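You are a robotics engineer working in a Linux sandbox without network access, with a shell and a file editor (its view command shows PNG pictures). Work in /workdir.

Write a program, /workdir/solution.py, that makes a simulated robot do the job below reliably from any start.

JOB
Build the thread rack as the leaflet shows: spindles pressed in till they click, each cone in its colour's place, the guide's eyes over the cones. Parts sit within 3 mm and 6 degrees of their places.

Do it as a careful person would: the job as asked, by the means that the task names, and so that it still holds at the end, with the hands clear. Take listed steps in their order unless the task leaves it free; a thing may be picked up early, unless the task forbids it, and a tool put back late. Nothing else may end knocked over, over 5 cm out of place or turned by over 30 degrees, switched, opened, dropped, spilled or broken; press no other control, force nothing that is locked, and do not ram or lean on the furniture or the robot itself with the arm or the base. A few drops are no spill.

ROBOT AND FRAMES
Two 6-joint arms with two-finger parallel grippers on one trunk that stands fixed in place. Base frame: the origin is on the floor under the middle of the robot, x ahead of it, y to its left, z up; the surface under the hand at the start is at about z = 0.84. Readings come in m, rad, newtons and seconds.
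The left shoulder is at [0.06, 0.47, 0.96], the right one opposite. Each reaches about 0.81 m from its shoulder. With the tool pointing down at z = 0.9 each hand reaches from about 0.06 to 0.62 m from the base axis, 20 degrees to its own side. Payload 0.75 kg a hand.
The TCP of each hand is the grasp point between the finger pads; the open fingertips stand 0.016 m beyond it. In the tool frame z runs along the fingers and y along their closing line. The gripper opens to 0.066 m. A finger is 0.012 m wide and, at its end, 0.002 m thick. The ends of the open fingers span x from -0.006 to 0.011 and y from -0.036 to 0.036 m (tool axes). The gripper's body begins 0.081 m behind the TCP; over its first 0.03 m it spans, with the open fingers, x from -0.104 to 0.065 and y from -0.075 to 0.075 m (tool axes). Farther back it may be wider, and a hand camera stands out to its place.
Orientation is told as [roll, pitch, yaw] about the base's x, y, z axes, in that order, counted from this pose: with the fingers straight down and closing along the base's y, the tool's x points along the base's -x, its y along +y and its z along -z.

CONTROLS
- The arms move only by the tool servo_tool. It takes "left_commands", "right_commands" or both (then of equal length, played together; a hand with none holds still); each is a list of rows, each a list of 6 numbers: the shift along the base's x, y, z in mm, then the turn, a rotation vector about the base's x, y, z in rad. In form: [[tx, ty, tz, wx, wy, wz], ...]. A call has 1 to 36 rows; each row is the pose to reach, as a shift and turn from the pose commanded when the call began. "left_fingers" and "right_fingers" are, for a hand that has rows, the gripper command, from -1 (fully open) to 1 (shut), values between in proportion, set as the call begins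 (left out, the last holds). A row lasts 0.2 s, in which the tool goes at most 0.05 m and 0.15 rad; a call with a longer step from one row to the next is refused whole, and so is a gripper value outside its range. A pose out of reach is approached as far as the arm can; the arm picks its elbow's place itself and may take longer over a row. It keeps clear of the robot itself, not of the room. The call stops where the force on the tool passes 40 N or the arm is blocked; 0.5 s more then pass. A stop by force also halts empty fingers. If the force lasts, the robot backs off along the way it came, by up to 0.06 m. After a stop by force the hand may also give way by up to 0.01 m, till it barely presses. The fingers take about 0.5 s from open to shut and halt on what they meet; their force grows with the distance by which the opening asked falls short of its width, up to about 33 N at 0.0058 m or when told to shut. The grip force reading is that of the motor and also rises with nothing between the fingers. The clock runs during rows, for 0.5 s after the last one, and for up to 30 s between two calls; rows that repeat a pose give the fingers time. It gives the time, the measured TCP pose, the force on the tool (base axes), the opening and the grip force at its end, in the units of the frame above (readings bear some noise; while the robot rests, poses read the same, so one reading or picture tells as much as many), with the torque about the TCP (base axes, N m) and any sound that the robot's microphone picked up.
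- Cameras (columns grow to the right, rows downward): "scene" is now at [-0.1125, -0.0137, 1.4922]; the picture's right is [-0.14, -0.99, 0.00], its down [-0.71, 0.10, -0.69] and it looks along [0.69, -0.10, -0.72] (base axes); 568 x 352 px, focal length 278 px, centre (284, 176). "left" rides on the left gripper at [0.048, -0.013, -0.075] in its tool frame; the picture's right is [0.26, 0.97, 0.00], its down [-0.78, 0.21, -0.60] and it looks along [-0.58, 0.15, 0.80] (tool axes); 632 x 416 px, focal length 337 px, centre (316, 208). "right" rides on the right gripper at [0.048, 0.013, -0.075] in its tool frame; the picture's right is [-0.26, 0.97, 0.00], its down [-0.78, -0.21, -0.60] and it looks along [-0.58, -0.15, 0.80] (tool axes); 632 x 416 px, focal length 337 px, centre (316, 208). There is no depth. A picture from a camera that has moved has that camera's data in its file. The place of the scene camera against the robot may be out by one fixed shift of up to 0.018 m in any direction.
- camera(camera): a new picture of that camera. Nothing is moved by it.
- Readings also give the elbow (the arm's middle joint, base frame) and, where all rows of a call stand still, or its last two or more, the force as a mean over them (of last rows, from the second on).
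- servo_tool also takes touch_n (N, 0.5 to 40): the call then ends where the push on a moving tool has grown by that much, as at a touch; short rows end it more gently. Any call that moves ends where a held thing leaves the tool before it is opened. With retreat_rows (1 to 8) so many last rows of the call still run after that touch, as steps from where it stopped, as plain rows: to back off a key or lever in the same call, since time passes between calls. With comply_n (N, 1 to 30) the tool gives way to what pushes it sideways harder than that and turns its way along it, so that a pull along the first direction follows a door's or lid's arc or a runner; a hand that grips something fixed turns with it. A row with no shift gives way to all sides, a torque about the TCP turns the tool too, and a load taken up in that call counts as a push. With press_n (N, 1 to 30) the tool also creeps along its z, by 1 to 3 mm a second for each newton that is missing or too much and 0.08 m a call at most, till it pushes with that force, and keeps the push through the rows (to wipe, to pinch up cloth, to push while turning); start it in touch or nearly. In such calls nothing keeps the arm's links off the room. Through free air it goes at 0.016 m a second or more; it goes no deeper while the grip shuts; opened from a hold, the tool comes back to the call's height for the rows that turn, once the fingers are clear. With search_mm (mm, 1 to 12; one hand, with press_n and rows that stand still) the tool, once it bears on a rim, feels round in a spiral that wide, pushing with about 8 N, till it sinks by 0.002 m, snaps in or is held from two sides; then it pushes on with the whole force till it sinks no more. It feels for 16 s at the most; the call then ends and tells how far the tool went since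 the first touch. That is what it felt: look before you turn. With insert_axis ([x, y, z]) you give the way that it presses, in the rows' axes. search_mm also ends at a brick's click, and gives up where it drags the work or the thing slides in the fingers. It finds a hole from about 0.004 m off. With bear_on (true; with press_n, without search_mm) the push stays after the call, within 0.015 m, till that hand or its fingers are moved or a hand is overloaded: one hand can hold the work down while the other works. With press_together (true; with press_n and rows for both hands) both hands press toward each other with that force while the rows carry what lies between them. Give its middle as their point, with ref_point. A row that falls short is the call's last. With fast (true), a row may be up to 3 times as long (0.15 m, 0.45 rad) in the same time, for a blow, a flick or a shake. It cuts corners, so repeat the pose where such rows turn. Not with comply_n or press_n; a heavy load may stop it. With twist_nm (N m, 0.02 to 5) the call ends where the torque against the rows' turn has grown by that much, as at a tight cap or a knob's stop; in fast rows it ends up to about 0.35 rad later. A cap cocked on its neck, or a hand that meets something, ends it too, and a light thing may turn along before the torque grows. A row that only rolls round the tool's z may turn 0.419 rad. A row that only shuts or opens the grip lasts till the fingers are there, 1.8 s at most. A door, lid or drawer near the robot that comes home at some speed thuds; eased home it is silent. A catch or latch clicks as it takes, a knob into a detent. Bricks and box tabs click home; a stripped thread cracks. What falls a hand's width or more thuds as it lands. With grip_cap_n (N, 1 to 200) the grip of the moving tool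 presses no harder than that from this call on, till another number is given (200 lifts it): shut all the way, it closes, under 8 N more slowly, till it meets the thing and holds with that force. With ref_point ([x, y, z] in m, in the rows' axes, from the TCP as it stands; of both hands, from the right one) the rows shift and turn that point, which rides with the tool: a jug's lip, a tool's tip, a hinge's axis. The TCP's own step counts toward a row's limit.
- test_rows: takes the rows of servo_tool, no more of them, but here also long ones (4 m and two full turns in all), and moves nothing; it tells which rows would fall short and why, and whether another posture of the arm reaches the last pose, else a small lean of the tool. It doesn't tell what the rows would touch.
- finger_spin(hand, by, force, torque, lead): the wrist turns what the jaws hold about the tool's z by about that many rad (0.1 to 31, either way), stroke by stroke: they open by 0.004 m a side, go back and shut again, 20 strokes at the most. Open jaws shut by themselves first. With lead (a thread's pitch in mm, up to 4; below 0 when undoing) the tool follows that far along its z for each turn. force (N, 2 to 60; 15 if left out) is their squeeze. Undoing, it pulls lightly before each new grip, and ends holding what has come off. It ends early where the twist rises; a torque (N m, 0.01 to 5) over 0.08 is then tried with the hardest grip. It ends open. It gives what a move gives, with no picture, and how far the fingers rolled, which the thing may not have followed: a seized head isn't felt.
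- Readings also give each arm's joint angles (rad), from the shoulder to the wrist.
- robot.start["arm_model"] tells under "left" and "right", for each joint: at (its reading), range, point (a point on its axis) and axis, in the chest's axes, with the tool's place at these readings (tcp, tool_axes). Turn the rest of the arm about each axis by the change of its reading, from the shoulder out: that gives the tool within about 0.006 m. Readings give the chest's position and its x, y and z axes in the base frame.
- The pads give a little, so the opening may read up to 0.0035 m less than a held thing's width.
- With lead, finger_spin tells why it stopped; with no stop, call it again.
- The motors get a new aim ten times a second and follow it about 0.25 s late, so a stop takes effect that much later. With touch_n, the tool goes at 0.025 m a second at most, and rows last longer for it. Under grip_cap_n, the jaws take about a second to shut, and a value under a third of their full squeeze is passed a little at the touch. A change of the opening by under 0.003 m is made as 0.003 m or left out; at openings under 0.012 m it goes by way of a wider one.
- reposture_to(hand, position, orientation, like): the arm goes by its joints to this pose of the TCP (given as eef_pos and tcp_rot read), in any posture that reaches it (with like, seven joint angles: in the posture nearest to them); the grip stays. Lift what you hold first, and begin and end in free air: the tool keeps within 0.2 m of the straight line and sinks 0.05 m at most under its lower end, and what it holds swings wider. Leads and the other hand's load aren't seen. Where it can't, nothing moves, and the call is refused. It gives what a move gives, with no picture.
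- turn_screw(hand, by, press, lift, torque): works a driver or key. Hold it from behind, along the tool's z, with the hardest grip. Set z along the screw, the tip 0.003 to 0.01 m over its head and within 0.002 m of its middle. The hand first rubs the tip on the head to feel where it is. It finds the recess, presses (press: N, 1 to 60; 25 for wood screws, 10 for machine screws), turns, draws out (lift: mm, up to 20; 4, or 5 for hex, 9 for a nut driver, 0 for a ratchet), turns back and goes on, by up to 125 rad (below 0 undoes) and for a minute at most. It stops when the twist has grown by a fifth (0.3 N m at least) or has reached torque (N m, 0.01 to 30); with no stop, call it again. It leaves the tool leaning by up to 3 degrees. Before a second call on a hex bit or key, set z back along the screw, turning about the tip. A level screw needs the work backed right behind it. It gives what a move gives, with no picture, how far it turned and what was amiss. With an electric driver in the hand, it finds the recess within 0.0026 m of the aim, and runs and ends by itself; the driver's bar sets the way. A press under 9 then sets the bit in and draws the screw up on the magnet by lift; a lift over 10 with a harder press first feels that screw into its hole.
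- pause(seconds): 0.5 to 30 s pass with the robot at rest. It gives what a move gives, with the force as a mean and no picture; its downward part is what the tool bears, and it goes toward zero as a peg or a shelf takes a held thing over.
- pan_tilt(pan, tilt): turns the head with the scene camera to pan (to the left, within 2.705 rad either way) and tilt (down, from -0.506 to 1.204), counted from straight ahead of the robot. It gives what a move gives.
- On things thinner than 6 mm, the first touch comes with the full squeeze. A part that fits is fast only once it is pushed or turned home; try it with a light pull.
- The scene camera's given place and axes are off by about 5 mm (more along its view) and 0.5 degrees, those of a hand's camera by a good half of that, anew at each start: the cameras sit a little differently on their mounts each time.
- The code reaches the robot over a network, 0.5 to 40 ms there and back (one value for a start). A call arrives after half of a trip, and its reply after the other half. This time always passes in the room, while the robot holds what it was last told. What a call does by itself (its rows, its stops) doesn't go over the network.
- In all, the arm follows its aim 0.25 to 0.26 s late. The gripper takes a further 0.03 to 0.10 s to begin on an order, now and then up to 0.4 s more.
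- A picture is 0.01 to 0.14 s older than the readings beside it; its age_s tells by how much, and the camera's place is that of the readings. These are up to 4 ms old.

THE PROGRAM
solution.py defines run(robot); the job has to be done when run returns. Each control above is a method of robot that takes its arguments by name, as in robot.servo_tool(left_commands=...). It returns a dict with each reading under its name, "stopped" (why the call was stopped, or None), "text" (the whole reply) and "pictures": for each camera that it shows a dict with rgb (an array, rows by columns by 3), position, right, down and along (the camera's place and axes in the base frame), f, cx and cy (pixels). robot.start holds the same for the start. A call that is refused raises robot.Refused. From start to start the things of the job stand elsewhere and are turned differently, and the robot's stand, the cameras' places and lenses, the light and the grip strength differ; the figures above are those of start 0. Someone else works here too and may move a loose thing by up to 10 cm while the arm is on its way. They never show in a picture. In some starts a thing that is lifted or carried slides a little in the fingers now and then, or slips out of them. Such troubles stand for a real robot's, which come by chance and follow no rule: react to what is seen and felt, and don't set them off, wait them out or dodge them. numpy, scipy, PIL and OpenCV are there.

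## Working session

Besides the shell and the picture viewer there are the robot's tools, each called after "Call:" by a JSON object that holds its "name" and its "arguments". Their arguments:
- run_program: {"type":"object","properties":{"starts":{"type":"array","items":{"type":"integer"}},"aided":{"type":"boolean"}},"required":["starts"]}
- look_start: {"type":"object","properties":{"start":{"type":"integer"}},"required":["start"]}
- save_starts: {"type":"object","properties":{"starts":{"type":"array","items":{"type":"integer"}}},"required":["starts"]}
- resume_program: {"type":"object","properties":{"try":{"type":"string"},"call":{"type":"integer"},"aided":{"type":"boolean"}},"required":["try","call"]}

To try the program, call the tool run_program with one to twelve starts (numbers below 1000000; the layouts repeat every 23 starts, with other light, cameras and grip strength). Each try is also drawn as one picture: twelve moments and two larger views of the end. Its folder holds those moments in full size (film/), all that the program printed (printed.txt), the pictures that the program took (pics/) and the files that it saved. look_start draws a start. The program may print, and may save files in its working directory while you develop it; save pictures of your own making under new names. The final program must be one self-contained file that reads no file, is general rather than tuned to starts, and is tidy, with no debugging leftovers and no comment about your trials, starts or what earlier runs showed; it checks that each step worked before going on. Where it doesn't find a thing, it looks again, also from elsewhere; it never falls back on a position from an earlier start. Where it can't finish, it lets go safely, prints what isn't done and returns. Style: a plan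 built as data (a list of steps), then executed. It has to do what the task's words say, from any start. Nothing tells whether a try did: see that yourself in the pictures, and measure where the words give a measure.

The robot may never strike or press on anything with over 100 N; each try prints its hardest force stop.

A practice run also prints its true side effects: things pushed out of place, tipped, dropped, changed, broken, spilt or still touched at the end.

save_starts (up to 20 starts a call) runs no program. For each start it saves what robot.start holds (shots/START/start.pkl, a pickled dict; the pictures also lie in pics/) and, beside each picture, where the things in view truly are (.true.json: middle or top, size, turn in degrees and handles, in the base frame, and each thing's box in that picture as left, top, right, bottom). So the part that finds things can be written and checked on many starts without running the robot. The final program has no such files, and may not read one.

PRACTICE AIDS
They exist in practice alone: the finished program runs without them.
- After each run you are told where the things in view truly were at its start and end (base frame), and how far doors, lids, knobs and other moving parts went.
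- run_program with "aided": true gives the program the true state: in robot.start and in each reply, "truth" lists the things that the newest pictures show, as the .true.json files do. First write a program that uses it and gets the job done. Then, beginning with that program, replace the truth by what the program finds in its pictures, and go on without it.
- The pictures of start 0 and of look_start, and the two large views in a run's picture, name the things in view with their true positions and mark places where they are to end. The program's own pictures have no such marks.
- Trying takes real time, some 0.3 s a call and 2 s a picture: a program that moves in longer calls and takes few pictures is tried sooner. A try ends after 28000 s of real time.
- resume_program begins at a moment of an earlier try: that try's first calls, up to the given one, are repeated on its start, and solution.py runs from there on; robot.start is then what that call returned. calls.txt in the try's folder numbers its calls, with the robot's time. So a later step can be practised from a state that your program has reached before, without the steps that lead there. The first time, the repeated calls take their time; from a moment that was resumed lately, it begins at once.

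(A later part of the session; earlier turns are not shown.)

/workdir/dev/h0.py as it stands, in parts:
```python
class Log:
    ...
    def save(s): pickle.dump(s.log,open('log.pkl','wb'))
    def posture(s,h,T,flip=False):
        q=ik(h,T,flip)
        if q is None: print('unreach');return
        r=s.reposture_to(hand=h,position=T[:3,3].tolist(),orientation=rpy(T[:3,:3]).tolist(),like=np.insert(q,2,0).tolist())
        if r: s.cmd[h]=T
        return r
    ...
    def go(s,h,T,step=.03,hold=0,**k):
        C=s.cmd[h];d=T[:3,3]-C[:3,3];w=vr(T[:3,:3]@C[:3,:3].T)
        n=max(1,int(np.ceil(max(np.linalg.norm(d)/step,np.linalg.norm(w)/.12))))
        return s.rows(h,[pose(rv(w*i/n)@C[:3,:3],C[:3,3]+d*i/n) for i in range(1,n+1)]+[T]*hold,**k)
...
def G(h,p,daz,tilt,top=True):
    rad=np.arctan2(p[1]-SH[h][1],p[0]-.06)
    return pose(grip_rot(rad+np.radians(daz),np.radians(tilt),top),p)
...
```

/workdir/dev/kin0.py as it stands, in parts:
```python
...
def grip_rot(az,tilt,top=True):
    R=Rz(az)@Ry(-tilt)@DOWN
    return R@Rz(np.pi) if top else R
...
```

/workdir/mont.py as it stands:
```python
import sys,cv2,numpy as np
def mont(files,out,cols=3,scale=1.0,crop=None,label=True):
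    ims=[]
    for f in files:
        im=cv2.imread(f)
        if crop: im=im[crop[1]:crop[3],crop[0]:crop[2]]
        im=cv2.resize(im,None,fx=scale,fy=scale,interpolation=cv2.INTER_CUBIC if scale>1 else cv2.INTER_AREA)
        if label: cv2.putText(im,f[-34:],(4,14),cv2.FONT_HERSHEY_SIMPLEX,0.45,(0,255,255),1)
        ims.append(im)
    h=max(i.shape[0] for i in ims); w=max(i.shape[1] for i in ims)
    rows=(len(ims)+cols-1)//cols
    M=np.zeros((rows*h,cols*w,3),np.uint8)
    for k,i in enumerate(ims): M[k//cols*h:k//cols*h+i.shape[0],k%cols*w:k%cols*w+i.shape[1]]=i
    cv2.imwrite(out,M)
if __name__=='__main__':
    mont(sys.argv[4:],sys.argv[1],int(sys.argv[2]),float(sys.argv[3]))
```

View /workdir/v/a.png

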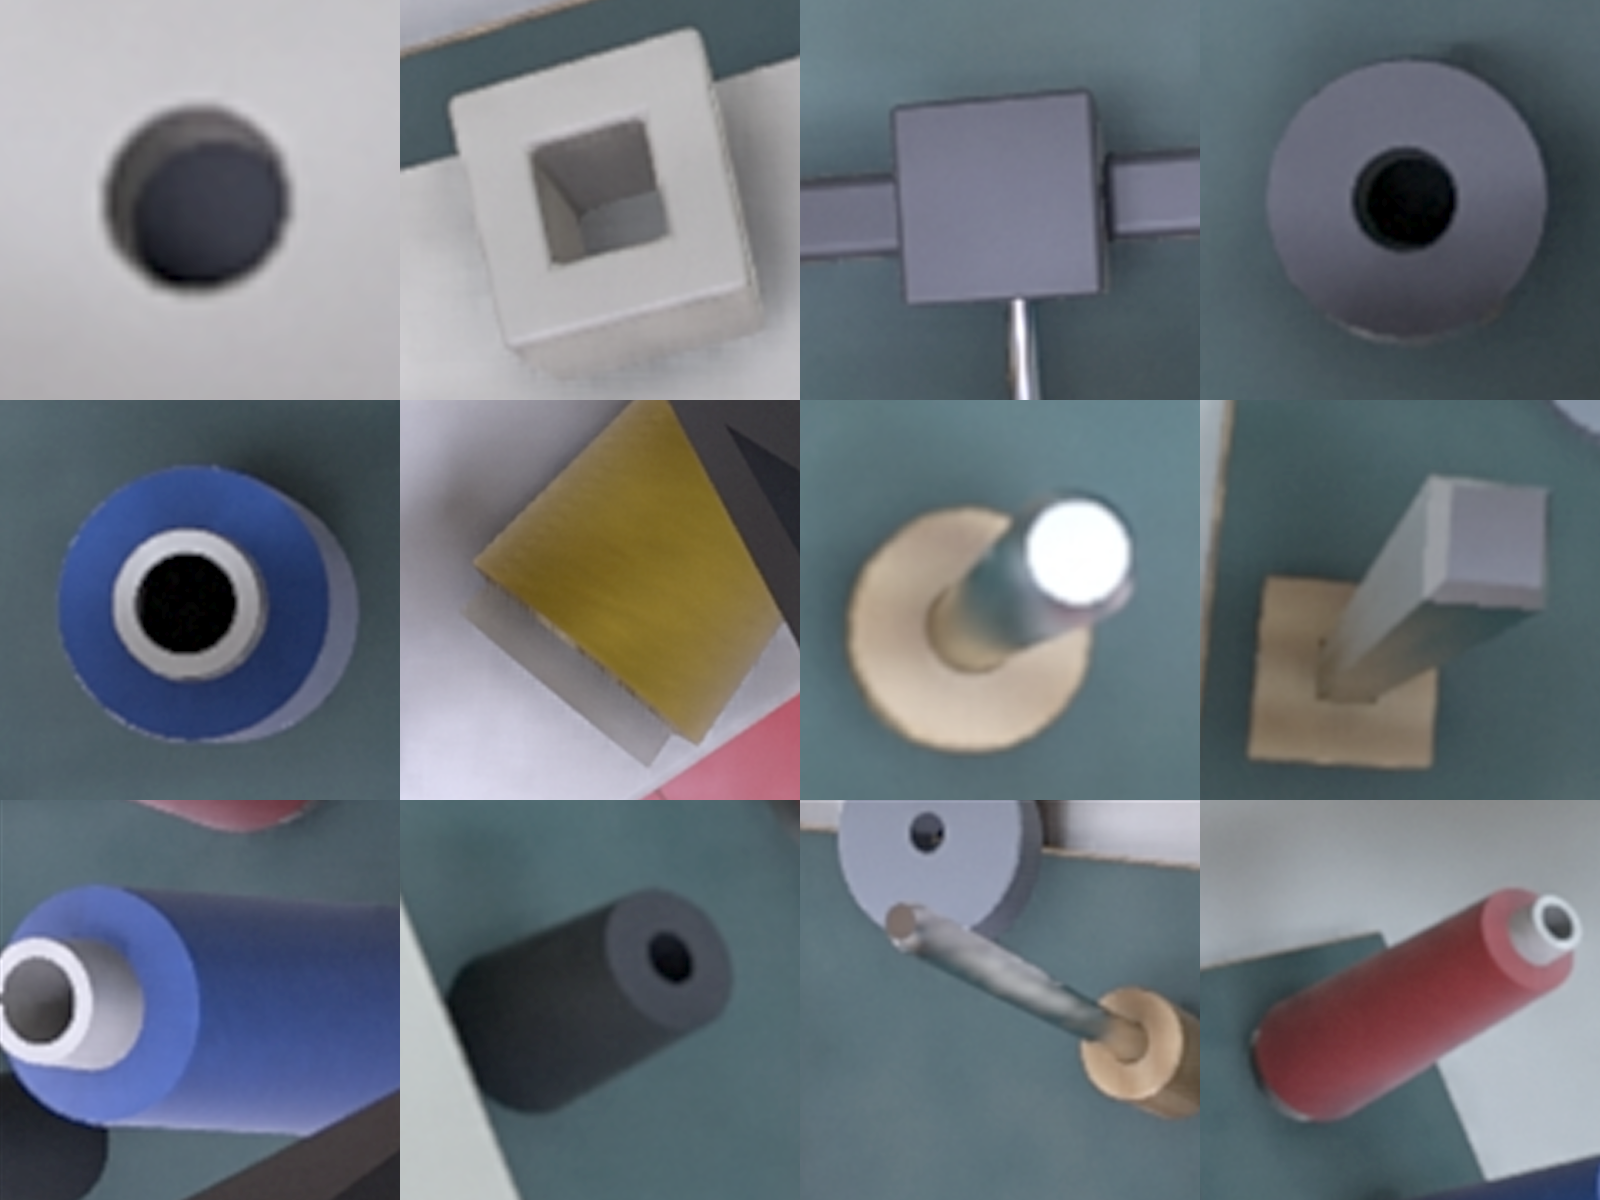

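```bash
cd /workdir/dev; cat > geo.py <<'E'
"""Builds the thread rack of the leaflet with a two-armed robot."""
import itertools
import math

import cv2
import numpy as np
from scipy import ndimage, optimize, spatial
from scipy.spatial.transform import Rotation

# ---------------------------------------------------------------------------
# Poses: 4 x 4 matrices in metres
# ---------------------------------------------------------------------------
MM = 0.001
DEG = math.pi / 180
UP = np.array([0.0, 0.0, 1.0])
TOOL_DOWN = np.diag([-1.0, 1.0, -1.0])


def turn(vector):
    return cv2.Rodrigues(np.asarray(vector, float))[0]


def turn_of(matrix):
    return Rotation.from_matrix(matrix[:3, :3]).as_rotvec()


def rot_x(a):
    c, s = math.cos(a), math.sin(a)
    return np.array([[1, 0, 0], [0, c, -s], [0, s, c]])


def rot_y(a):
    c, s = math.cos(a), math.sin(a)
    return np.array([[c, 0, s], [0, 1, 0], [-s, 0, c]])


def rot_z(a):
    c, s = math.cos(a), math.sin(a)
    return np.array([[c, -s, 0], [s, c, 0], [0, 0, 1]])


def pose(place=(0, 0, 0), rotation=None):
    out = np.eye(4)
    out[:3, 3] = place
    if rotation is not None:
        out[:3, :3] = rotation
    return out


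def inverse(t):
    return pose(-t[:3, :3].T @ t[:3, 3], t[:3, :3].T)


def apply(t, points):
    return np.asarray(points, float) @ t[:3, :3].T + t[:3, 3]


def moved(t, shift, spin=(0, 0, 0)):
    """The pose shifted, and turned about its own origin, in the outer frame's axes."""
    return pose(t[:3, 3] + shift, turn(spin) @ t[:3, :3])


def lifted(t, height):
    return moved(t, UP * height)


def gap(a, b):
    """Shift and turn that take pose a to pose b."""
    return np.r_[b[:3, 3] - a[:3, 3], turn_of(b[:3, :3] @ a[:3, :3].T)]


def norm(v):
    return np.linalg.norm(v, axis=-1)


def unit(v):
    v = np.asarray(v, float)
    return v / np.maximum(norm(v), 1e-12)[..., None]


def swing(a, b):
    """The shortest turn, as a vector, that takes direction a to direction b."""
    axis = np.cross(a, b)
    return unit(axis) * math.atan2(norm(axis), np.dot(a, b))


def lean(t):
    """Angle between a pose's z axis and the vertical."""
    return math.acos(np.clip(t[2, 2], -1, 1))


def heading(v):
    return math.atan2(v[1], v[0])


def wrap(a, period=2 * math.pi):
    return (a + period / 2) % period - period / 2


E
cat > solids.py <<'E'
# ---------------------------------------------------------------------------
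# Solids and the shapes made of them (sizes in mm)
# ---------------------------------------------------------------------------
class Hull:
    """A convex solid, given by its corners."""

    def __init__(self, corners):
        self.corners = np.array(corners, float) * MM
        self.planes = np.unique(spatial.ConvexHull(self.corners).equations.round(7), axis=0)

    def distance(self, points):
        return (points @ self.planes[:, :3].T + self.planes[:, 3]).max(1)

    def hides(self, points, eye, margin):
        """Whether the line from each point to the eye passes through the solid."""
        start = points @ self.planes[:, :3].T + self.planes[:, 3] - margin
        rate = (eye - points) @ self.planes[:, :3].T
        cut = -start / np.where(np.abs(rate) < 1e-12, 1e-12, rate)
        entering = rate <= -1e-12
        return (np.where(entering, cut, 0).max(1, initial=0)
                < np.where(entering, 1, cut).min(1, initial=1))


def block(x0, x1, y0, y1, z0, z1):
    return Hull(list(itertools.product((x0, x1), (y0, y1), (z0, z1))))


class Frustum:
    """A cut cone along z, with radius r0 at z0 and r1 at z1, and perhaps a bore."""

    def __init__(self, z0, r0, z1, r1, bore=0.0, at=(0, 0)):
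        self.z0, self.r0, self.z1, self.r1, self.bore = np.array([z0, r0, z1, r1, bore]) * MM
        self.at = np.array([*at, 0.0]) * MM
        self.slope = (self.r1 - self.r0) / (self.z1 - self.z0)
        self.corners = np.vstack([circle(z, r, at, 16)[0] for z, r in ((z0, r0), (z1, r1))])

    def radius(self, z):
        return self.r0 + self.slope * (z - self.z0)

    def distance(self, points):
        p = points - self.at
        out = norm(p[:, :2]) - self.radius(np.clip(p[:, 2], self.z0, self.z1))
        return np.maximum(out, np.maximum(self.z0 - p[:, 2], p[:, 2] - self.z1))

    def hides(self, points, eye, margin):
        p, ray = points - self.at, eye - points
        rise = np.where(np.abs(ray[:, 2]) < 1e-9, 1e-9, ray[:, 2])
        ends = np.sort([(self.z0 - margin - p[:, 2]) / rise, (self.z1 + margin - p[:, 2]) / rise], axis=0)
        near, far = np.clip(ends, 0, 1)
        r, growth = self.radius(p[:, 2]) + margin, self.slope * rise
        a = (ray[:, :2] ** 2).sum(1) - growth ** 2
        b = (p[:, :2] * ray[:, :2]).sum(1) - r * growth
        steps = np.array([near, far, np.clip(-b / np.maximum(a, 1e-12), near, far)])
        off_axis = norm(p[:, :2] + steps[..., None] * ray[:, :2])
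        inside = (off_axis < r + steps * growth).any(0)
        return (near < far) & inside & (off_axis.max(0) > self.bore - margin)

    def outline(self, eye, count):
        """The two lines along which the side turns away from the eye."""
        e = eye - self.at
        ratio = self.radius(e[2]) / max(math.hypot(e[0], e[1]), 1e-9)
        if abs(ratio) >= 1:
            return []
        angles = heading(e) + np.array([-1, 1]) * math.acos(ratio)
        return [segment(*((self.at + [r * math.cos(a), r * math.sin(a), z]) / MM
                          for z, r in ((self.z0, self.r0), (self.z1, self.r1))), count) for a in angles]


def segment(a, b, count=None):
    """Points on a straight edge, and its direction at each."""
    a, b = np.array(a, float), np.array(b, float)
    count = count or int(np.clip(norm(b - a) / 1.5, 5, 60))
    share = (np.arange(count) + 1) / (count + 1)
    return (a + share[:, None] * (b - a)) * MM, np.tile(unit(b - a), (count, 1))


def circle(z, r, at=(0, 0), count=None):
    count = count or int(np.clip(r * 4, 24, 72))
    a = np.arange(count) * 2 * math.pi / count
    points = np.c_[at[0] + r * np.cos(a), at[1] + r * np.sin(a), np.full(count, z)]
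    return points * MM, np.c_[-np.sin(a), np.cos(a), np.zeros(count)]


def rectangle(x0, x1, y0, y1, z):
    corners = [(x0, y0, z), (x1, y0, z), (x1, y1, z), (x0, y1, z)]
    return [segment(corners[i - 1], corners[i]) for i in range(4)]


def uprights(x0, x1, y0, y1, z0, z1):
    return [segment((x, y, z0), (x, y, z1)) for x in (x0, x1) for y in (y0, y1)]


def block_edges(x0, x1, y0, y1, z0, z1):
    return rectangle(x0, x1, y0, y1, z0) + rectangle(x0, x1, y0, y1, z1) + uprights(x0, x1, y0, y1, z0, z1)


class Shape:
    """A kind of thing: its solids, its sharp edges, and the round sides that show an outline."""

    def __init__(self, name, solids, edges, sides=()):
        self.name, self.solids, self.edges, self.sides = name, solids, edges, sides
        self.corners = np.vstack([s.corners for s in solids])
        self.middle = (self.corners.min(0) + self.corners.max(0)) / 2
        self.size = norm(self.corners - self.middle).max()

    def contour(self, eye):
        """Points, directions and edge numbers of all that may show as an edge from the eye."""
        lines = list(self.edges)
        for side in self.sides:
            lines += side.outline(eye, int(np.clip((side.z1 - side.z0) / (2 * MM), 4, 40)))
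        return (np.vstack([p for p, _ in lines]), np.vstack([d for _, d in lines]),
                np.concatenate([np.full(len(p), i) for i, (p, _) in enumerate(lines)]))

    def hides(self, points, eye, margin):
        hidden = np.zeros(len(points), bool)
        ray = unit(eye - points)
        near = norm(np.cross(self.middle - points, ray)) < self.size + abs(margin) * 2
        if near.any():
            hidden[near] = np.any([s.hides(points[near], eye, margin) for s in self.solids], axis=0)
        return hidden

    def distance(self, points):
        return np.min([s.distance(points) for s in self.solids], axis=0)


E
cat > dims.py <<'E'
DIM=dict(bt=16,hx=-30,hy=80,hr=5.5,sx=40,so=14,si=6.6,sh=44,
  mat=1.0,str_=14,sth=22,mb=18,mbh=34,spr=5,spt=3.7,spc=3,mt=4.5,mc=3,
  pr=28,ph=9,pb=5.7,h0=19,h1=14,hb=5.8,
  c0=25,cz0=6,cr0=27.5,cz1=96,cr1=17.5,ct=9,cb=6.2,ct0=10.5,
  gh=10.5,gz=22,gb=4,gl=84,gz0=7,gz1=15,gex=-66,gey=80,gez=11,ger=8,gei=4,geh=2,gw=1.5)
def make(d):
    d=type('D',(),d)
    S={}
    holes=[(d.hx,y) for y in (d.hy,0,-d.hy)]
    S['base']=Shape('base',[block(-60,60,-125,125,0,d.bt),block(d.sx-d.so,d.sx+d.so,-d.so,d.so,d.bt,d.sh)],
       block_edges(-60,60,-125,125,0,d.bt)+[circle(d.bt,d.hr,h) for h in holes]+rectangle(d.sx-d.so,d.sx+d.so,-d.so,d.so,d.sh)+rectangle(d.sx-d.si,d.sx+d.si,-d.si,d.si,d.sh))
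    st=[Frustum(0,d.str_,d.sth,d.str_,at=(x,180)) for x in (-95,0,95)]
    mb=(50-d.mb,50+d.mb,325-d.mb,325+d.mb,0,d.mbh)
    S['board']=Shape('board',[block(-150,150,-360,360,-11,0),block(*mb)]+st,block_edges(-150,150,-360,360,-11,0)+block_edges(*mb)+[circle(z,d.str_,(x,180)) for x in (-95,0,95) for z in (0,d.sth)],st)
    f=Frustum(0,d.spr,90-d.spc,d.spr)
    S['spindle']=Shape('spindle',[f,Frustum(90-d.spc,d.spr,90,d.spt)],[circle(90,d.spt),circle(90-d.spc,d.spr)],[f])
    S['mast']=Shape('mast',[block(-6,6,-6,6,0,200-d.mc)],rectangle(-d.mt,d.mt,-d.mt,d.mt,200)+rectangle(-6,6,-6,6,200-d.mc)+uprights(-6,6,-6,6,0,200-d.mc))
    f=Frustum(0,d.pr,d.ph,d.pr,d.pb)
    S['pad']=Shape('pad',[f],[circle(0,d.pr),circle(d.ph,d.pr),circle(d.ph,d.pb)],[f])
    f=Frustum(0,d.h0,36,d.h1)
    S['holder']=Shape('holder',[f],[circle(0,d.h0),circle(36,d.h1),circle(36,d.hb)],[f])
    fs=[Frustum(0,d.c0,d.cz0,d.c0-1),Frustum(d.cz0,d.cr0,d.cz1,d.cr1),Frustum(d.cz1,d.ct0,106,d.ct)]
    S['cone']=Shape('cone',fs,[circle(0,d.c0),circle(d.cz0,d.cr0),circle(d.cz1,d.cr1),circle(106,d.ct),circle(106,d.cb),circle(d.cz1,d.ct0)],fs)
    hub=(-d.gh,d.gh,-d.gh,d.gh,0,d.gz);bar=(-d.gb,d.gb,-d.gl,d.gl,d.gz0,d.gz1)
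    eyes=[Frustum(d.gez-d.geh,d.ger,d.gez+d.geh,d.ger,at=(d.gex,y)) for y in (-d.gey,0,d.gey)]
    S['guide']=Shape('guide',[block(*hub),block(*bar)],block_edges(*hub)+block_edges(*bar)+[circle(d.gez,r,(d.gex,y)) for y in (-d.gey,0,d.gey) for r in (d.ger,d.gei)])
    return S
E
cat > vis0.py <<'E'
class View:
    def __init__(s,pic):
        s.rgb=pic['rgb'];s.f=pic['f'];s.c=np.array([pic['cx'],pic['cy']])-0.5
        R=np.c_[pic['right'],pic['down'],pic['along']];u,_,v=np.linalg.svd(R)
        s.read=pose(pic['position'],u@v);s.pose=s.read.copy()
        im=s.rgb.astype(np.float32);y=im.mean(2,keepdims=True)
        s.im=cv2.GaussianBlur(y+1.5*(im-y),(0,0),0.6)
        s.mask=np.zeros(s.rgb.shape[:2],bool)
    def project(s,X,T=None):
        p=apply(inverse(s.pose if T is None else T),X)
        return s.c+s.f*p[:,:2]/np.maximum(p[:,2:],1e-3)
    def contour(s,shape,T,others=()):
        eye=s.pose[:3,3];e=apply(inverse(T),eye)
        P,D,I=shape.contour(e)
        X=apply(T,P);uv=s.project(X);h,w=s.mask.shape
        ok=(uv>4).all(1)&(uv<[w-5,h-5]).all(1)&(apply(inverse(s.pose),X)[:,2]>.02)
        ok[ok]=~s.mask[uv[ok,1].round().astype(int),uv[ok,0].round().astype(int)]
        ok&=~shape.hides(P,e,-.00005)
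        for sh,To in others:
            Ti=inverse(To);ok&=~sh.hides(apply(Ti,X),apply(Ti,eye),-.0001)
        t=unit(s.project(X+D@T[:3,:3].T*1e-4)-uv)
        return ok,uv,np.c_[-t[:,1],t[:,0]],I
    def search(s,uv,n,sig):
        R=int(max(3,2.5*sig));k=np.arange(-2*R-2,2*R+3)*.5
        t=np.c_[n[:,1],-n[:,0]];prof=0
        for o in (-1,0,1):
            g=(uv[:,None]+o*t[:,None]+k[None,:,None]*n[:,None]).astype(np.float32)
            prof=prof+cv2.remap(s.im,g[...,0],g[...,1],cv2.INTER_CUBIC,borderMode=cv2.BORDER_REPLICATE)/3
        g=norm(prof[:,2:]-prof[:,:-2]);k=k[1:-1]
        a,b,c=g[:,:-2],g[:,1:-1],g[:,2:];k=k[1:-1]
        sc=np.where((b>=a)&(b>c),b/(b+12),0)*np.exp(-.5*(k/sig)**2)
        j=sc.argmax(1);i=np.arange(len(j));a,b,c=a[i,j],b[i,j],c[i,j]
        off=k[j]+.5*np.clip(.5*(a-c)/np.minimum(a-2*b+c,-1e-6),-.5,.5)
        return off,np.where(sc[i,j]>0,b,0)
E
cat > ba.py <<'E'
import pickle,sys,json
for f in ['geo.py','solids.py','dims.py','vis0.py']: exec(open('/workdir/dev/'+f).read())
np.set_printoptions(precision=2,suppress=True,linewidth=170)
def load(run):
    log=pickle.load(open(f'/workdir/runs/{run}/log.pkl','rb'));V=[];last=None
    for n,k,r in log:
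        if 'left_eef_pos' in r: last=r
        if n=='camera':
            v=View(r['pictures'][k['camera']]);v.hand=k['camera'];v.r=last;V.append(v)
    return V
def draw(v,things):
    im=cv2.resize(v.rgb[...,::-1],None,fx=2,fy=2)
    for sh,T in things:
        ok,uv,n,I=v.contour(sh,T,[o for o in things if o[1] is not T])
        for p in uv[ok]: cv2.circle(im,tuple((p*2+.5).round().astype(int)),1,(0,255,0),-1)
    return im
def sheet(ims,out,cols=3,sc=.5):
    ims=[cv2.resize(i,None,fx=sc,fy=sc,interpolation=cv2.INTER_AREA) for i in ims]
    h=max(i.shape[0] for i in ims); w=max(i.shape[1] for i in ims);rows=(len(ims)+cols-1)//cols
    M=np.zeros((rows*h,cols*w,3),np.uint8)
    for k,i in enumerate(ims): M[k//cols*h:k//cols*h+i.shape[0],k%cols*w:k%cols*w+i.shape[1]]=i
    cv2.imwrite(out,M)
E
cat > ba1.py <<'E'
exec(open('/workdir/dev/ba.py').read())
V=[v for v in load('004_start0') if v.hand!='scene' and v.r[v.hand+'_gripper_width']>.06]
for h in ('left','right'):
    m=np.percentile([v.rgb.max(2) for v in V if v.hand==h],85,axis=0)<75
    m=ndimage.binary_opening(m,iterations=2);m=ndimage.binary_dilation(m,iterations=4)
    for v in V:
        if v.hand==h: v.mask=m
z=.851
W=[('board',pose((.46,-.09,z))),('base',pose((.525,-.09,z))),('mast',pose((.51,.235,z))),('guide',pose((.405,-.09,z)))]+[('spindle',pose((x,.09,z))) for x in (.365,.46,.555)]+[('pad',pose(p)) for p in [(.33,.235,z),(.39,.335,.84),(.606,.165,z)]]+[('holder',pose(p)) for p in [(.515,-.251,z),(.397,-.29,z)]]+[('cone',pose(p)) for p in [(.555,-.37,z),(.46,-.37,z)]]
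def things(d,W):
    S=make(d);return [(S[n],T) for n,T in W]
def coarse(v,th):
    gx=cv2.Sobel(cv2.GaussianBlur(v.im,(0,0),1.5),-1,1,0)/8;gy=cv2.Sobel(cv2.GaussianBlur(v.im,(0,0),1.5),-1,0,1)/8
    best=(-1,None);T0=v.pose
    for roll in np.radians([-6,-4,-2,0,2,4,6]):
      for dz in (-.012,0,.012):
        v.pose=T0@pose((0,0,dz),rot_z(roll))
        cs=[v.contour(sh,T) for sh,T in th];uv=np.vstack([c[1][c[0]] for c in cs])[::3];n=np.vstack([c[2][c[0]] for c in cs])[::3]
        sh=np.array([(a,b) for a in range(-50,51,3) for b in range(-50,51,3)])
        g=(uv[None]+sh[:,None]).astype(np.float32)
        r=norm(cv2.remap(gx,g[...,0],g[...,1],1)*n[None,:,:1]+cv2.remap(gy,g[...,0],g[...,1],1)*n[None,:,1:])
        sc=(r/(r+6)).mean(1);j=sc.argmax()
        if sc[j]>best[0]: best=(sc[j],v.pose@pose(rotation=turn([sh[j,1]/v.f/1.15,-sh[j,0]/v.f/1.15,0])))
    v.pose=best[1]
def match(v,th,sig):
    out=[]
    for i,(sh,T) in enumerate(th):
        ok,uv,n,I=v.contour(sh,T,[o for o in th if o[1] is not T])
        if ok.sum()<3: continue
        off,g=v.search(uv[ok],n[ok],sig)
        out.append((i,np.flatnonzero(ok),uv[ok]+off[:,None]*n[ok],n[ok],g**2/(g**2+36),len(ok)))
    return out
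def campose(v,th,sig):
    M=match(v,th,sig);X=np.vstack([apply(th[i][1],th[i][0].contour(apply(inverse(th[i][1]),v.pose[:3,3]))[0][k]) for i,k,*_ in M])
    uv,n,w=[np.concatenate([m[j] for m in M]) for j in (2,3,4)]
    f=lambda x:np.r_[w*((v.project(X,moved(v.pose,x[:3]*.001,x[3:]*.005))-uv)*n).sum(1),x*.05]
    r=optimize.least_squares(f,np.zeros(6),loss='cauchy',f_scale=sig/3)
    v.pose=moved(v.pose,r.x[:3]*.001,r.x[3:]*.005);return np.median(np.abs(r.fun))
if __name__=='__main__':
    th=things(DIM,W)
    for v in V:
        coarse(v,th)
        for sig in (10,8,6,4,3,2,2): e=campose(v,th,sig)
        g=gap(v.read,v.pose);print(v.hand,g[:3]*1000,g[3:]/DEG,round(e,2))
    pickle.dump([v.pose for v in V],open('poses.pkl','wb'))
    sheet([draw(v,th) for v in V],'../v/a.png',5,.3)
E
time python3 ba1.py
```

```text
right [ 0.52 -0.93  2.21] [1.29 0.74 0.85] 0.41
right [-4.11 -1.08  2.48] [1.27 0.12 0.64] 0.56
right [-1.26 -0.16  2.27] [1.28 0.75 0.76] 0.62
right [-3.72 -1.3   0.54] [1.63 0.75 0.27] 0.43
right [-10.93   1.66  -1.55] [ 1.11 -1.86  0.84] 0.38
right [-0.01  0.53  1.08] [1.58 2.26 0.83] 0.34
right [-0.76  0.15  0.79] [1.59 2.28 0.93] 0.38
right [-0.26  1.05  0.51] [1.27 1.44 0.65] 0.34
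right [-2.66  2.37  2.97] [0.6  0.27 0.71] 0.42
right [-2.76 -0.05 -0.63] [ 1.03 -0.01  0.73] 0.48
right [-0.49  4.89  2.74] [-0.19  0.3   0.88] 0.43
right [ 3.83 -1.94 -2.02] [1.72 1.7  1.17] 0.5
right [-3.37  2.04  0.02] [ 0.46 -0.27  0.79] 0.53
right [-5.16 -1.02 -4.1 ] [0.75 0.6  0.75] 0.33
right [-5.69 -0.41 -4.4 ] [0.7  0.42 0.77] 0.35
left [1.67 0.99 1.34] [-1.5   0.07  1.02] 0.43
left [3.32 1.37 0.32] [-1.5   0.71  1.31] 0.23
left [1.39 2.67 0.89] [-2.44  0.43  1.39] 0.28
left [2.5  1.37 1.51] [-1.96  0.91  1.25] 0.48
left [2.38 1.16 2.4 ] [-2.17  1.04  1.33] 0.52
left [1.88 1.46 2.13] [-1.98  0.75  0.92] 0.39
left [0.78 3.84 0.2 ] [-2.03 -0.1   0.67] 0.51
left [1.   3.7  0.12] [-2.06 -0.07  0.8 ] 0.5
left [0.76 3.78 0.31] [-2.   -0.12  0.69] 0.48
left [3.96 1.87 1.8 ] [-1.75  1.14  0.74] 0.46
left [4.29 0.55 2.19] [-1.72  1.46  0.96] 0.47
real	0m23.072s
user	0m24.777s
sys	0m0.629s
```

View /workdir/v/a.png

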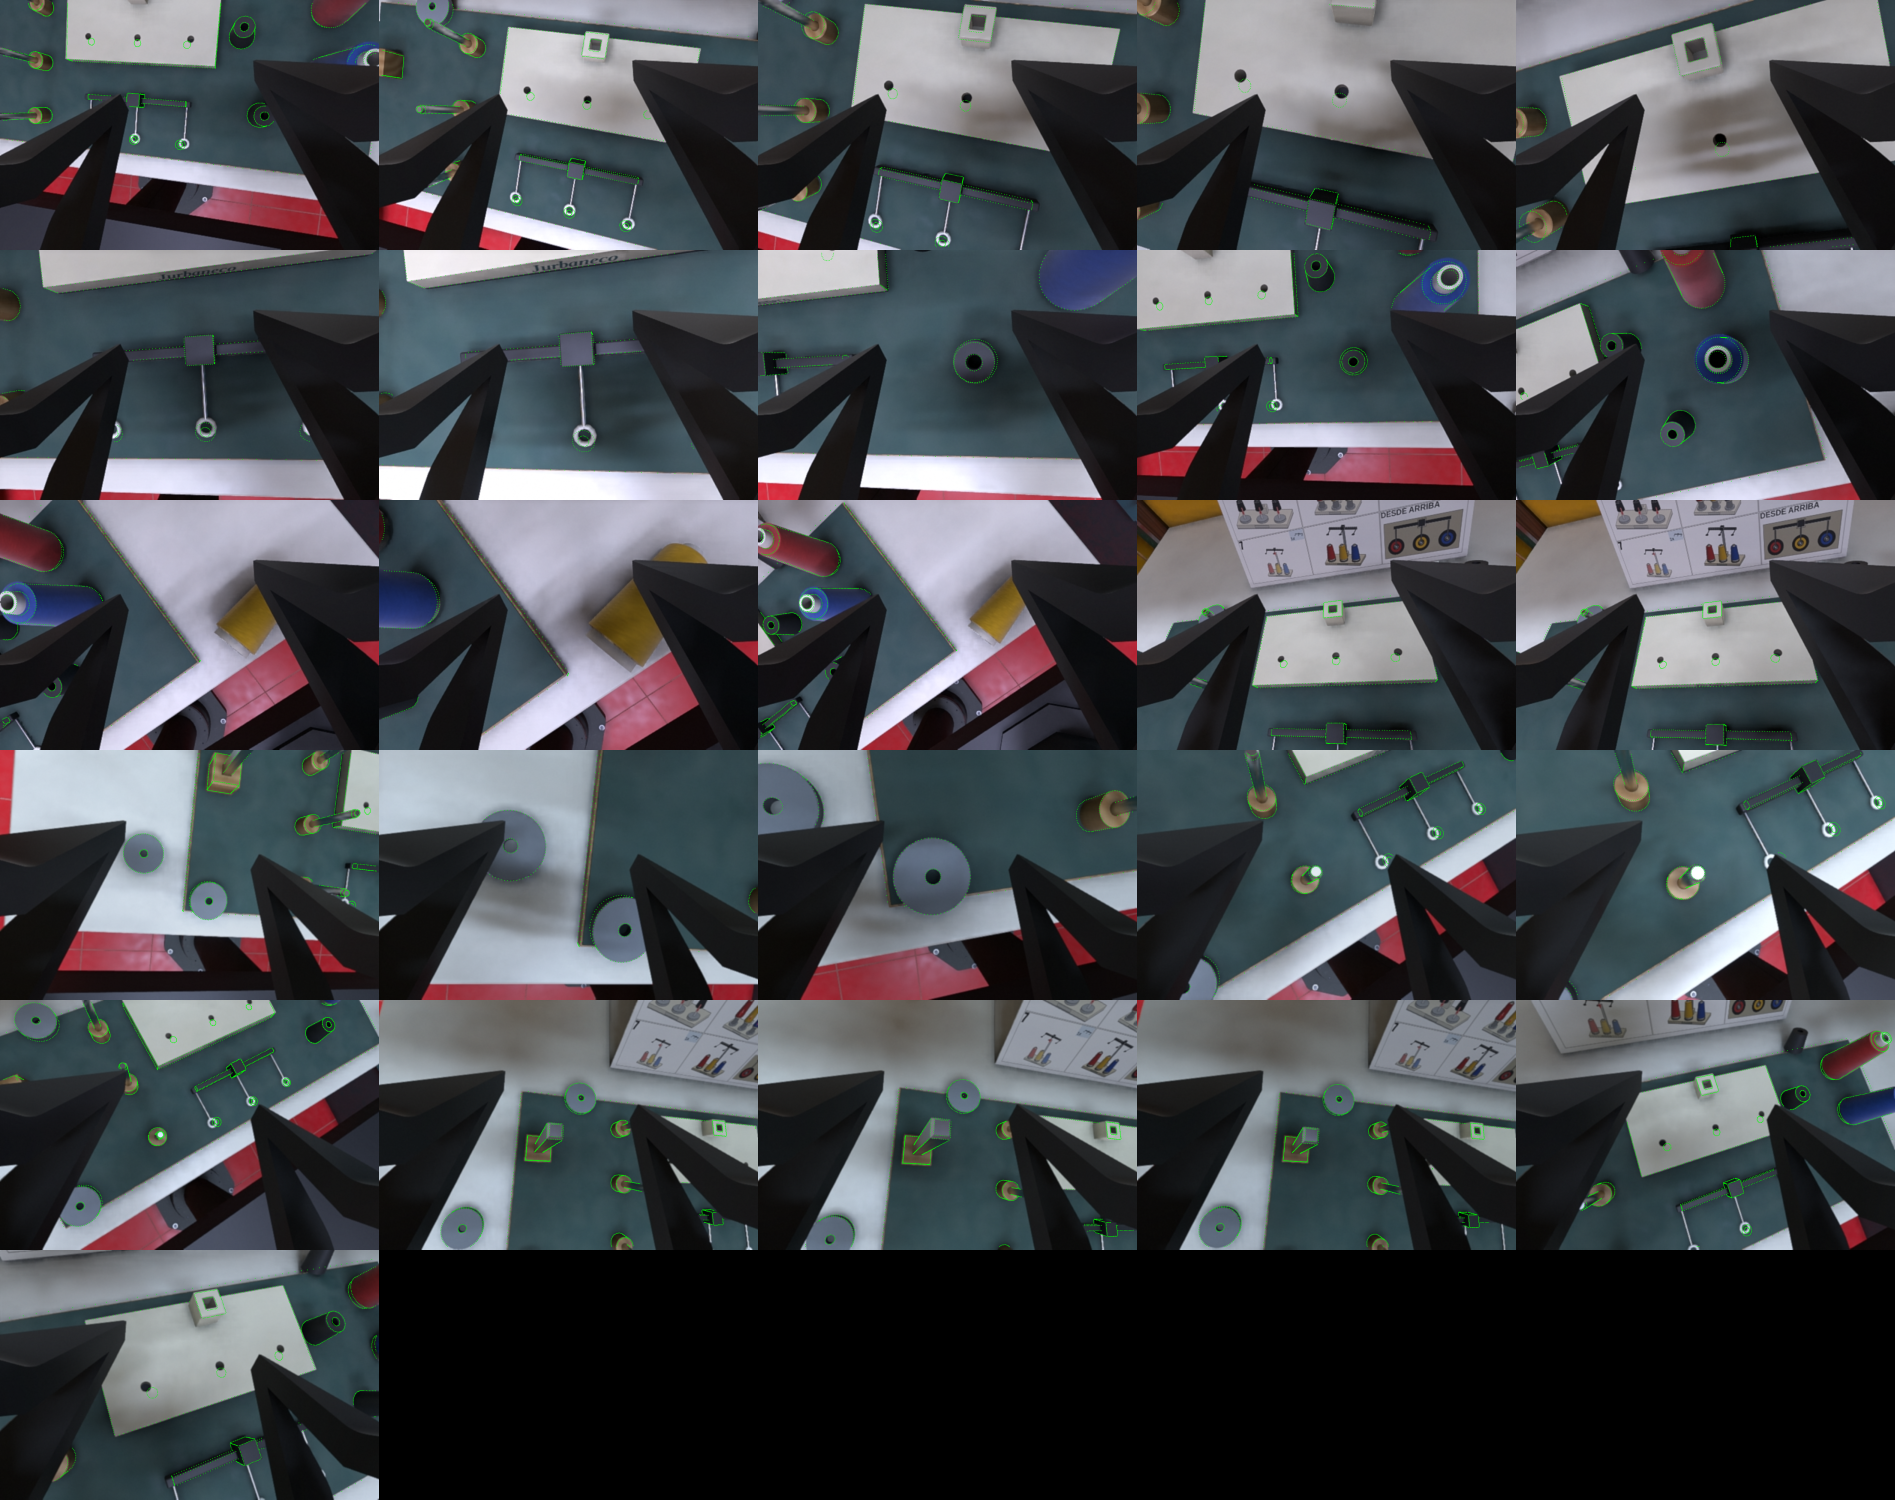

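```bash
cd /workdir/dev; cat > e2.py <<'E'
def run(robot):
    L=Log(robot)
    def shot(h,p,d,t,**k):
        L.go(h,G(h,p,d,t),hold=2,**k);L.camera(camera=h)
    L.posture('right',G('right',(.40,-.22,1.10),-20,35))
    for p,d,t in [((.36,-.09,.98),-45,60),((.36,-.09,.95),-45,65),((.38,-.14,.95),20,65),((.46,-.13,.96),-45,65),((.48,-.14,.96),20,65),((.52,-.09,.96),-45,65),((.36,-.26,.97),-30,65),((.35,-.28,.95),-30,65),((.41,-.37,1.0),-15,70),((.41,-.37,1.05),-15,80),((.33,-.46,1.05),-70,45),((.33,-.50,.97),-70,55),((.33,-.55,1.05),-70,35),((.35,-.3,1.1),-20,40)]:
        shot('right',p,d,t)
    L.posture('left',G('left',(.35,.40,1.12),20,35))
    L.go('right',G('right',(.35,-.5,1.1),-20,40))
    for p,d,t in [((.33,.28,.94),20,60),((.33,.17,.95),10,65),((.33,.14,.96),10,70),((.42,.13,1.0),10,70),((.42,.3,1.0),10,70),((.46,.28,.96),10,70),((.46,.28,1.07),10,80),((.36,.3,1.1),10,50),((.38,-.02,.97),-10,65),((.47,-.0,.98),10,65),((.4,.1,1.15),10,50)]:
        shot('left',p,d,t)
    # look at the right gripper from the left
    L.go('left',pose(grip_rot(np.radians(-80),np.radians(95)),(.40,.10,1.12)))
    for az,t,y in [(10,50,-.14),(10,20,-.14),(40,50,-.10),(70,60,-.06),(0,0,-.14)]:
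        L.go('right',pose(grip_rot(np.radians(az),np.radians(t)),(.42,y,1.02)),hold=2)
        L.camera(camera='left');L.camera(camera='right')
    L.go('right',pose(grip_rot(np.radians(70),np.radians(60)),(.42,-.06,1.02)),hold=2)
    for g in (-.5,0,.4,.7,1):
        L.go('right',L.cmd['right'],right_fingers=g,hold=3);L.camera(camera='left');L.camera(camera='right')
    L.save()
E
cat kin0.py h0.py e2.py > ../solution.py
```

```text
(no output)
```

Call:
{"name": "run_program", "arguments": {"starts": [0]}}

```text
start 0: the program ran to its end; ended at 84 s after 85 calls; force stops 0; side effects: none; picture: runs/005_start0/film.png
truly, at the start (base frame, m): cone pad middle [0.33, 0.235, 0.855], turned 109.0 degrees; cone holder middle [0.515, -0.251, 0.869], turned -86.0 degrees; cone pad middle [0.39, 0.335, 0.844], turned -67.0 degrees; cone holder middle [0.397, -0.29, 0.869], turned -49.0 degrees; cone pad middle [0.606, 0.165, 0.855], turned 38.0 degrees; cone holder middle [0.622, -0.303, 0.865], turned 106.0 degrees; cone of thread middle [0.555, -0.37, 0.904], turned -90.0 degrees; cone of thread middle [0.321, -0.546, 0.863], turned -173.0 degrees; cone of thread middle [0.46, -0.37, 0.904], turned -90.0 degrees; square mast middle [0.51, 0.235, 0.951], turned -90.0 degrees; thread guide middle [0.374, -0.09, 0.862], turned -90.0 degrees; spindle middle [0.365, 0.09, 0.896], turned -90.0 degrees; spindle middle [0.46, 0.09, 0.896], turned -90.0 degrees; spindle middle [0.555, 0.09, 0.896], turned -90.0 degrees; thread kit board middle [0.46, -0.09, 0.86], turned -90.0 degrees; thread rack base middle [0.525, -0.09, 0.873], turned -90.0 degrees
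truly, at the end (base frame, m): cone pad middle [0.33, 0.235, 0.855], turned 109.0 degrees; cone holder middle [0.515, -0.251, 0.869], turned -86.0 degrees; cone pad middle [0.39, 0.335, 0.844], turned -67.0 degrees; cone holder middle [0.397, -0.29, 0.869], turned -49.0 degrees; cone pad middle [0.606, 0.165, 0.855], turned 38.0 degrees; cone of thread middle [0.555, -0.37, 0.904], turned -90.0 degrees; cone of thread middle [0.321, -0.546, 0.863], turned -173.0 degrees; cone of thread middle [0.46, -0.37, 0.904], turned -90.0 degrees; square mast middle [0.51, 0.235, 0.951], turned -90.0 degrees; thread guide middle [0.374, -0.09, 0.862], turned -90.0 degrees; spindle middle [0.365, 0.09, 0.896], turned -90.0 degrees; spindle middle [0.46, 0.09, 0.896], turned -90.0 degrees; spindle middle [0.555, 0.09, 0.896], turned -90.0 degrees; thread kit board middle [0.46, -0.09, 0.86], turned -90.0 degrees; thread rack base middle [0.525, -0.09, 0.873], turned -90.0 degrees; leaflet middle [0.779, -0.107, 0.973], turned -90.0 degrees
```

```bash
cd /workdir; P=runs/005_start0/pics; cat runs/005_start0/printed.txt; F=($(ls $P/*.png | grep -v 000_)); echo ${#F[@]}; python3 mont.py v/a.png 5 0.6 ${F[@]:0:25};  python3 mont.py v/b.png 3 0.9 ${F[25]} ${F[27]} ${F[29]} ${F[31]} ${F[33]} ${F[35]} ${F[39]} ${F[41]} ${F[43]}
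```

```text
45
```

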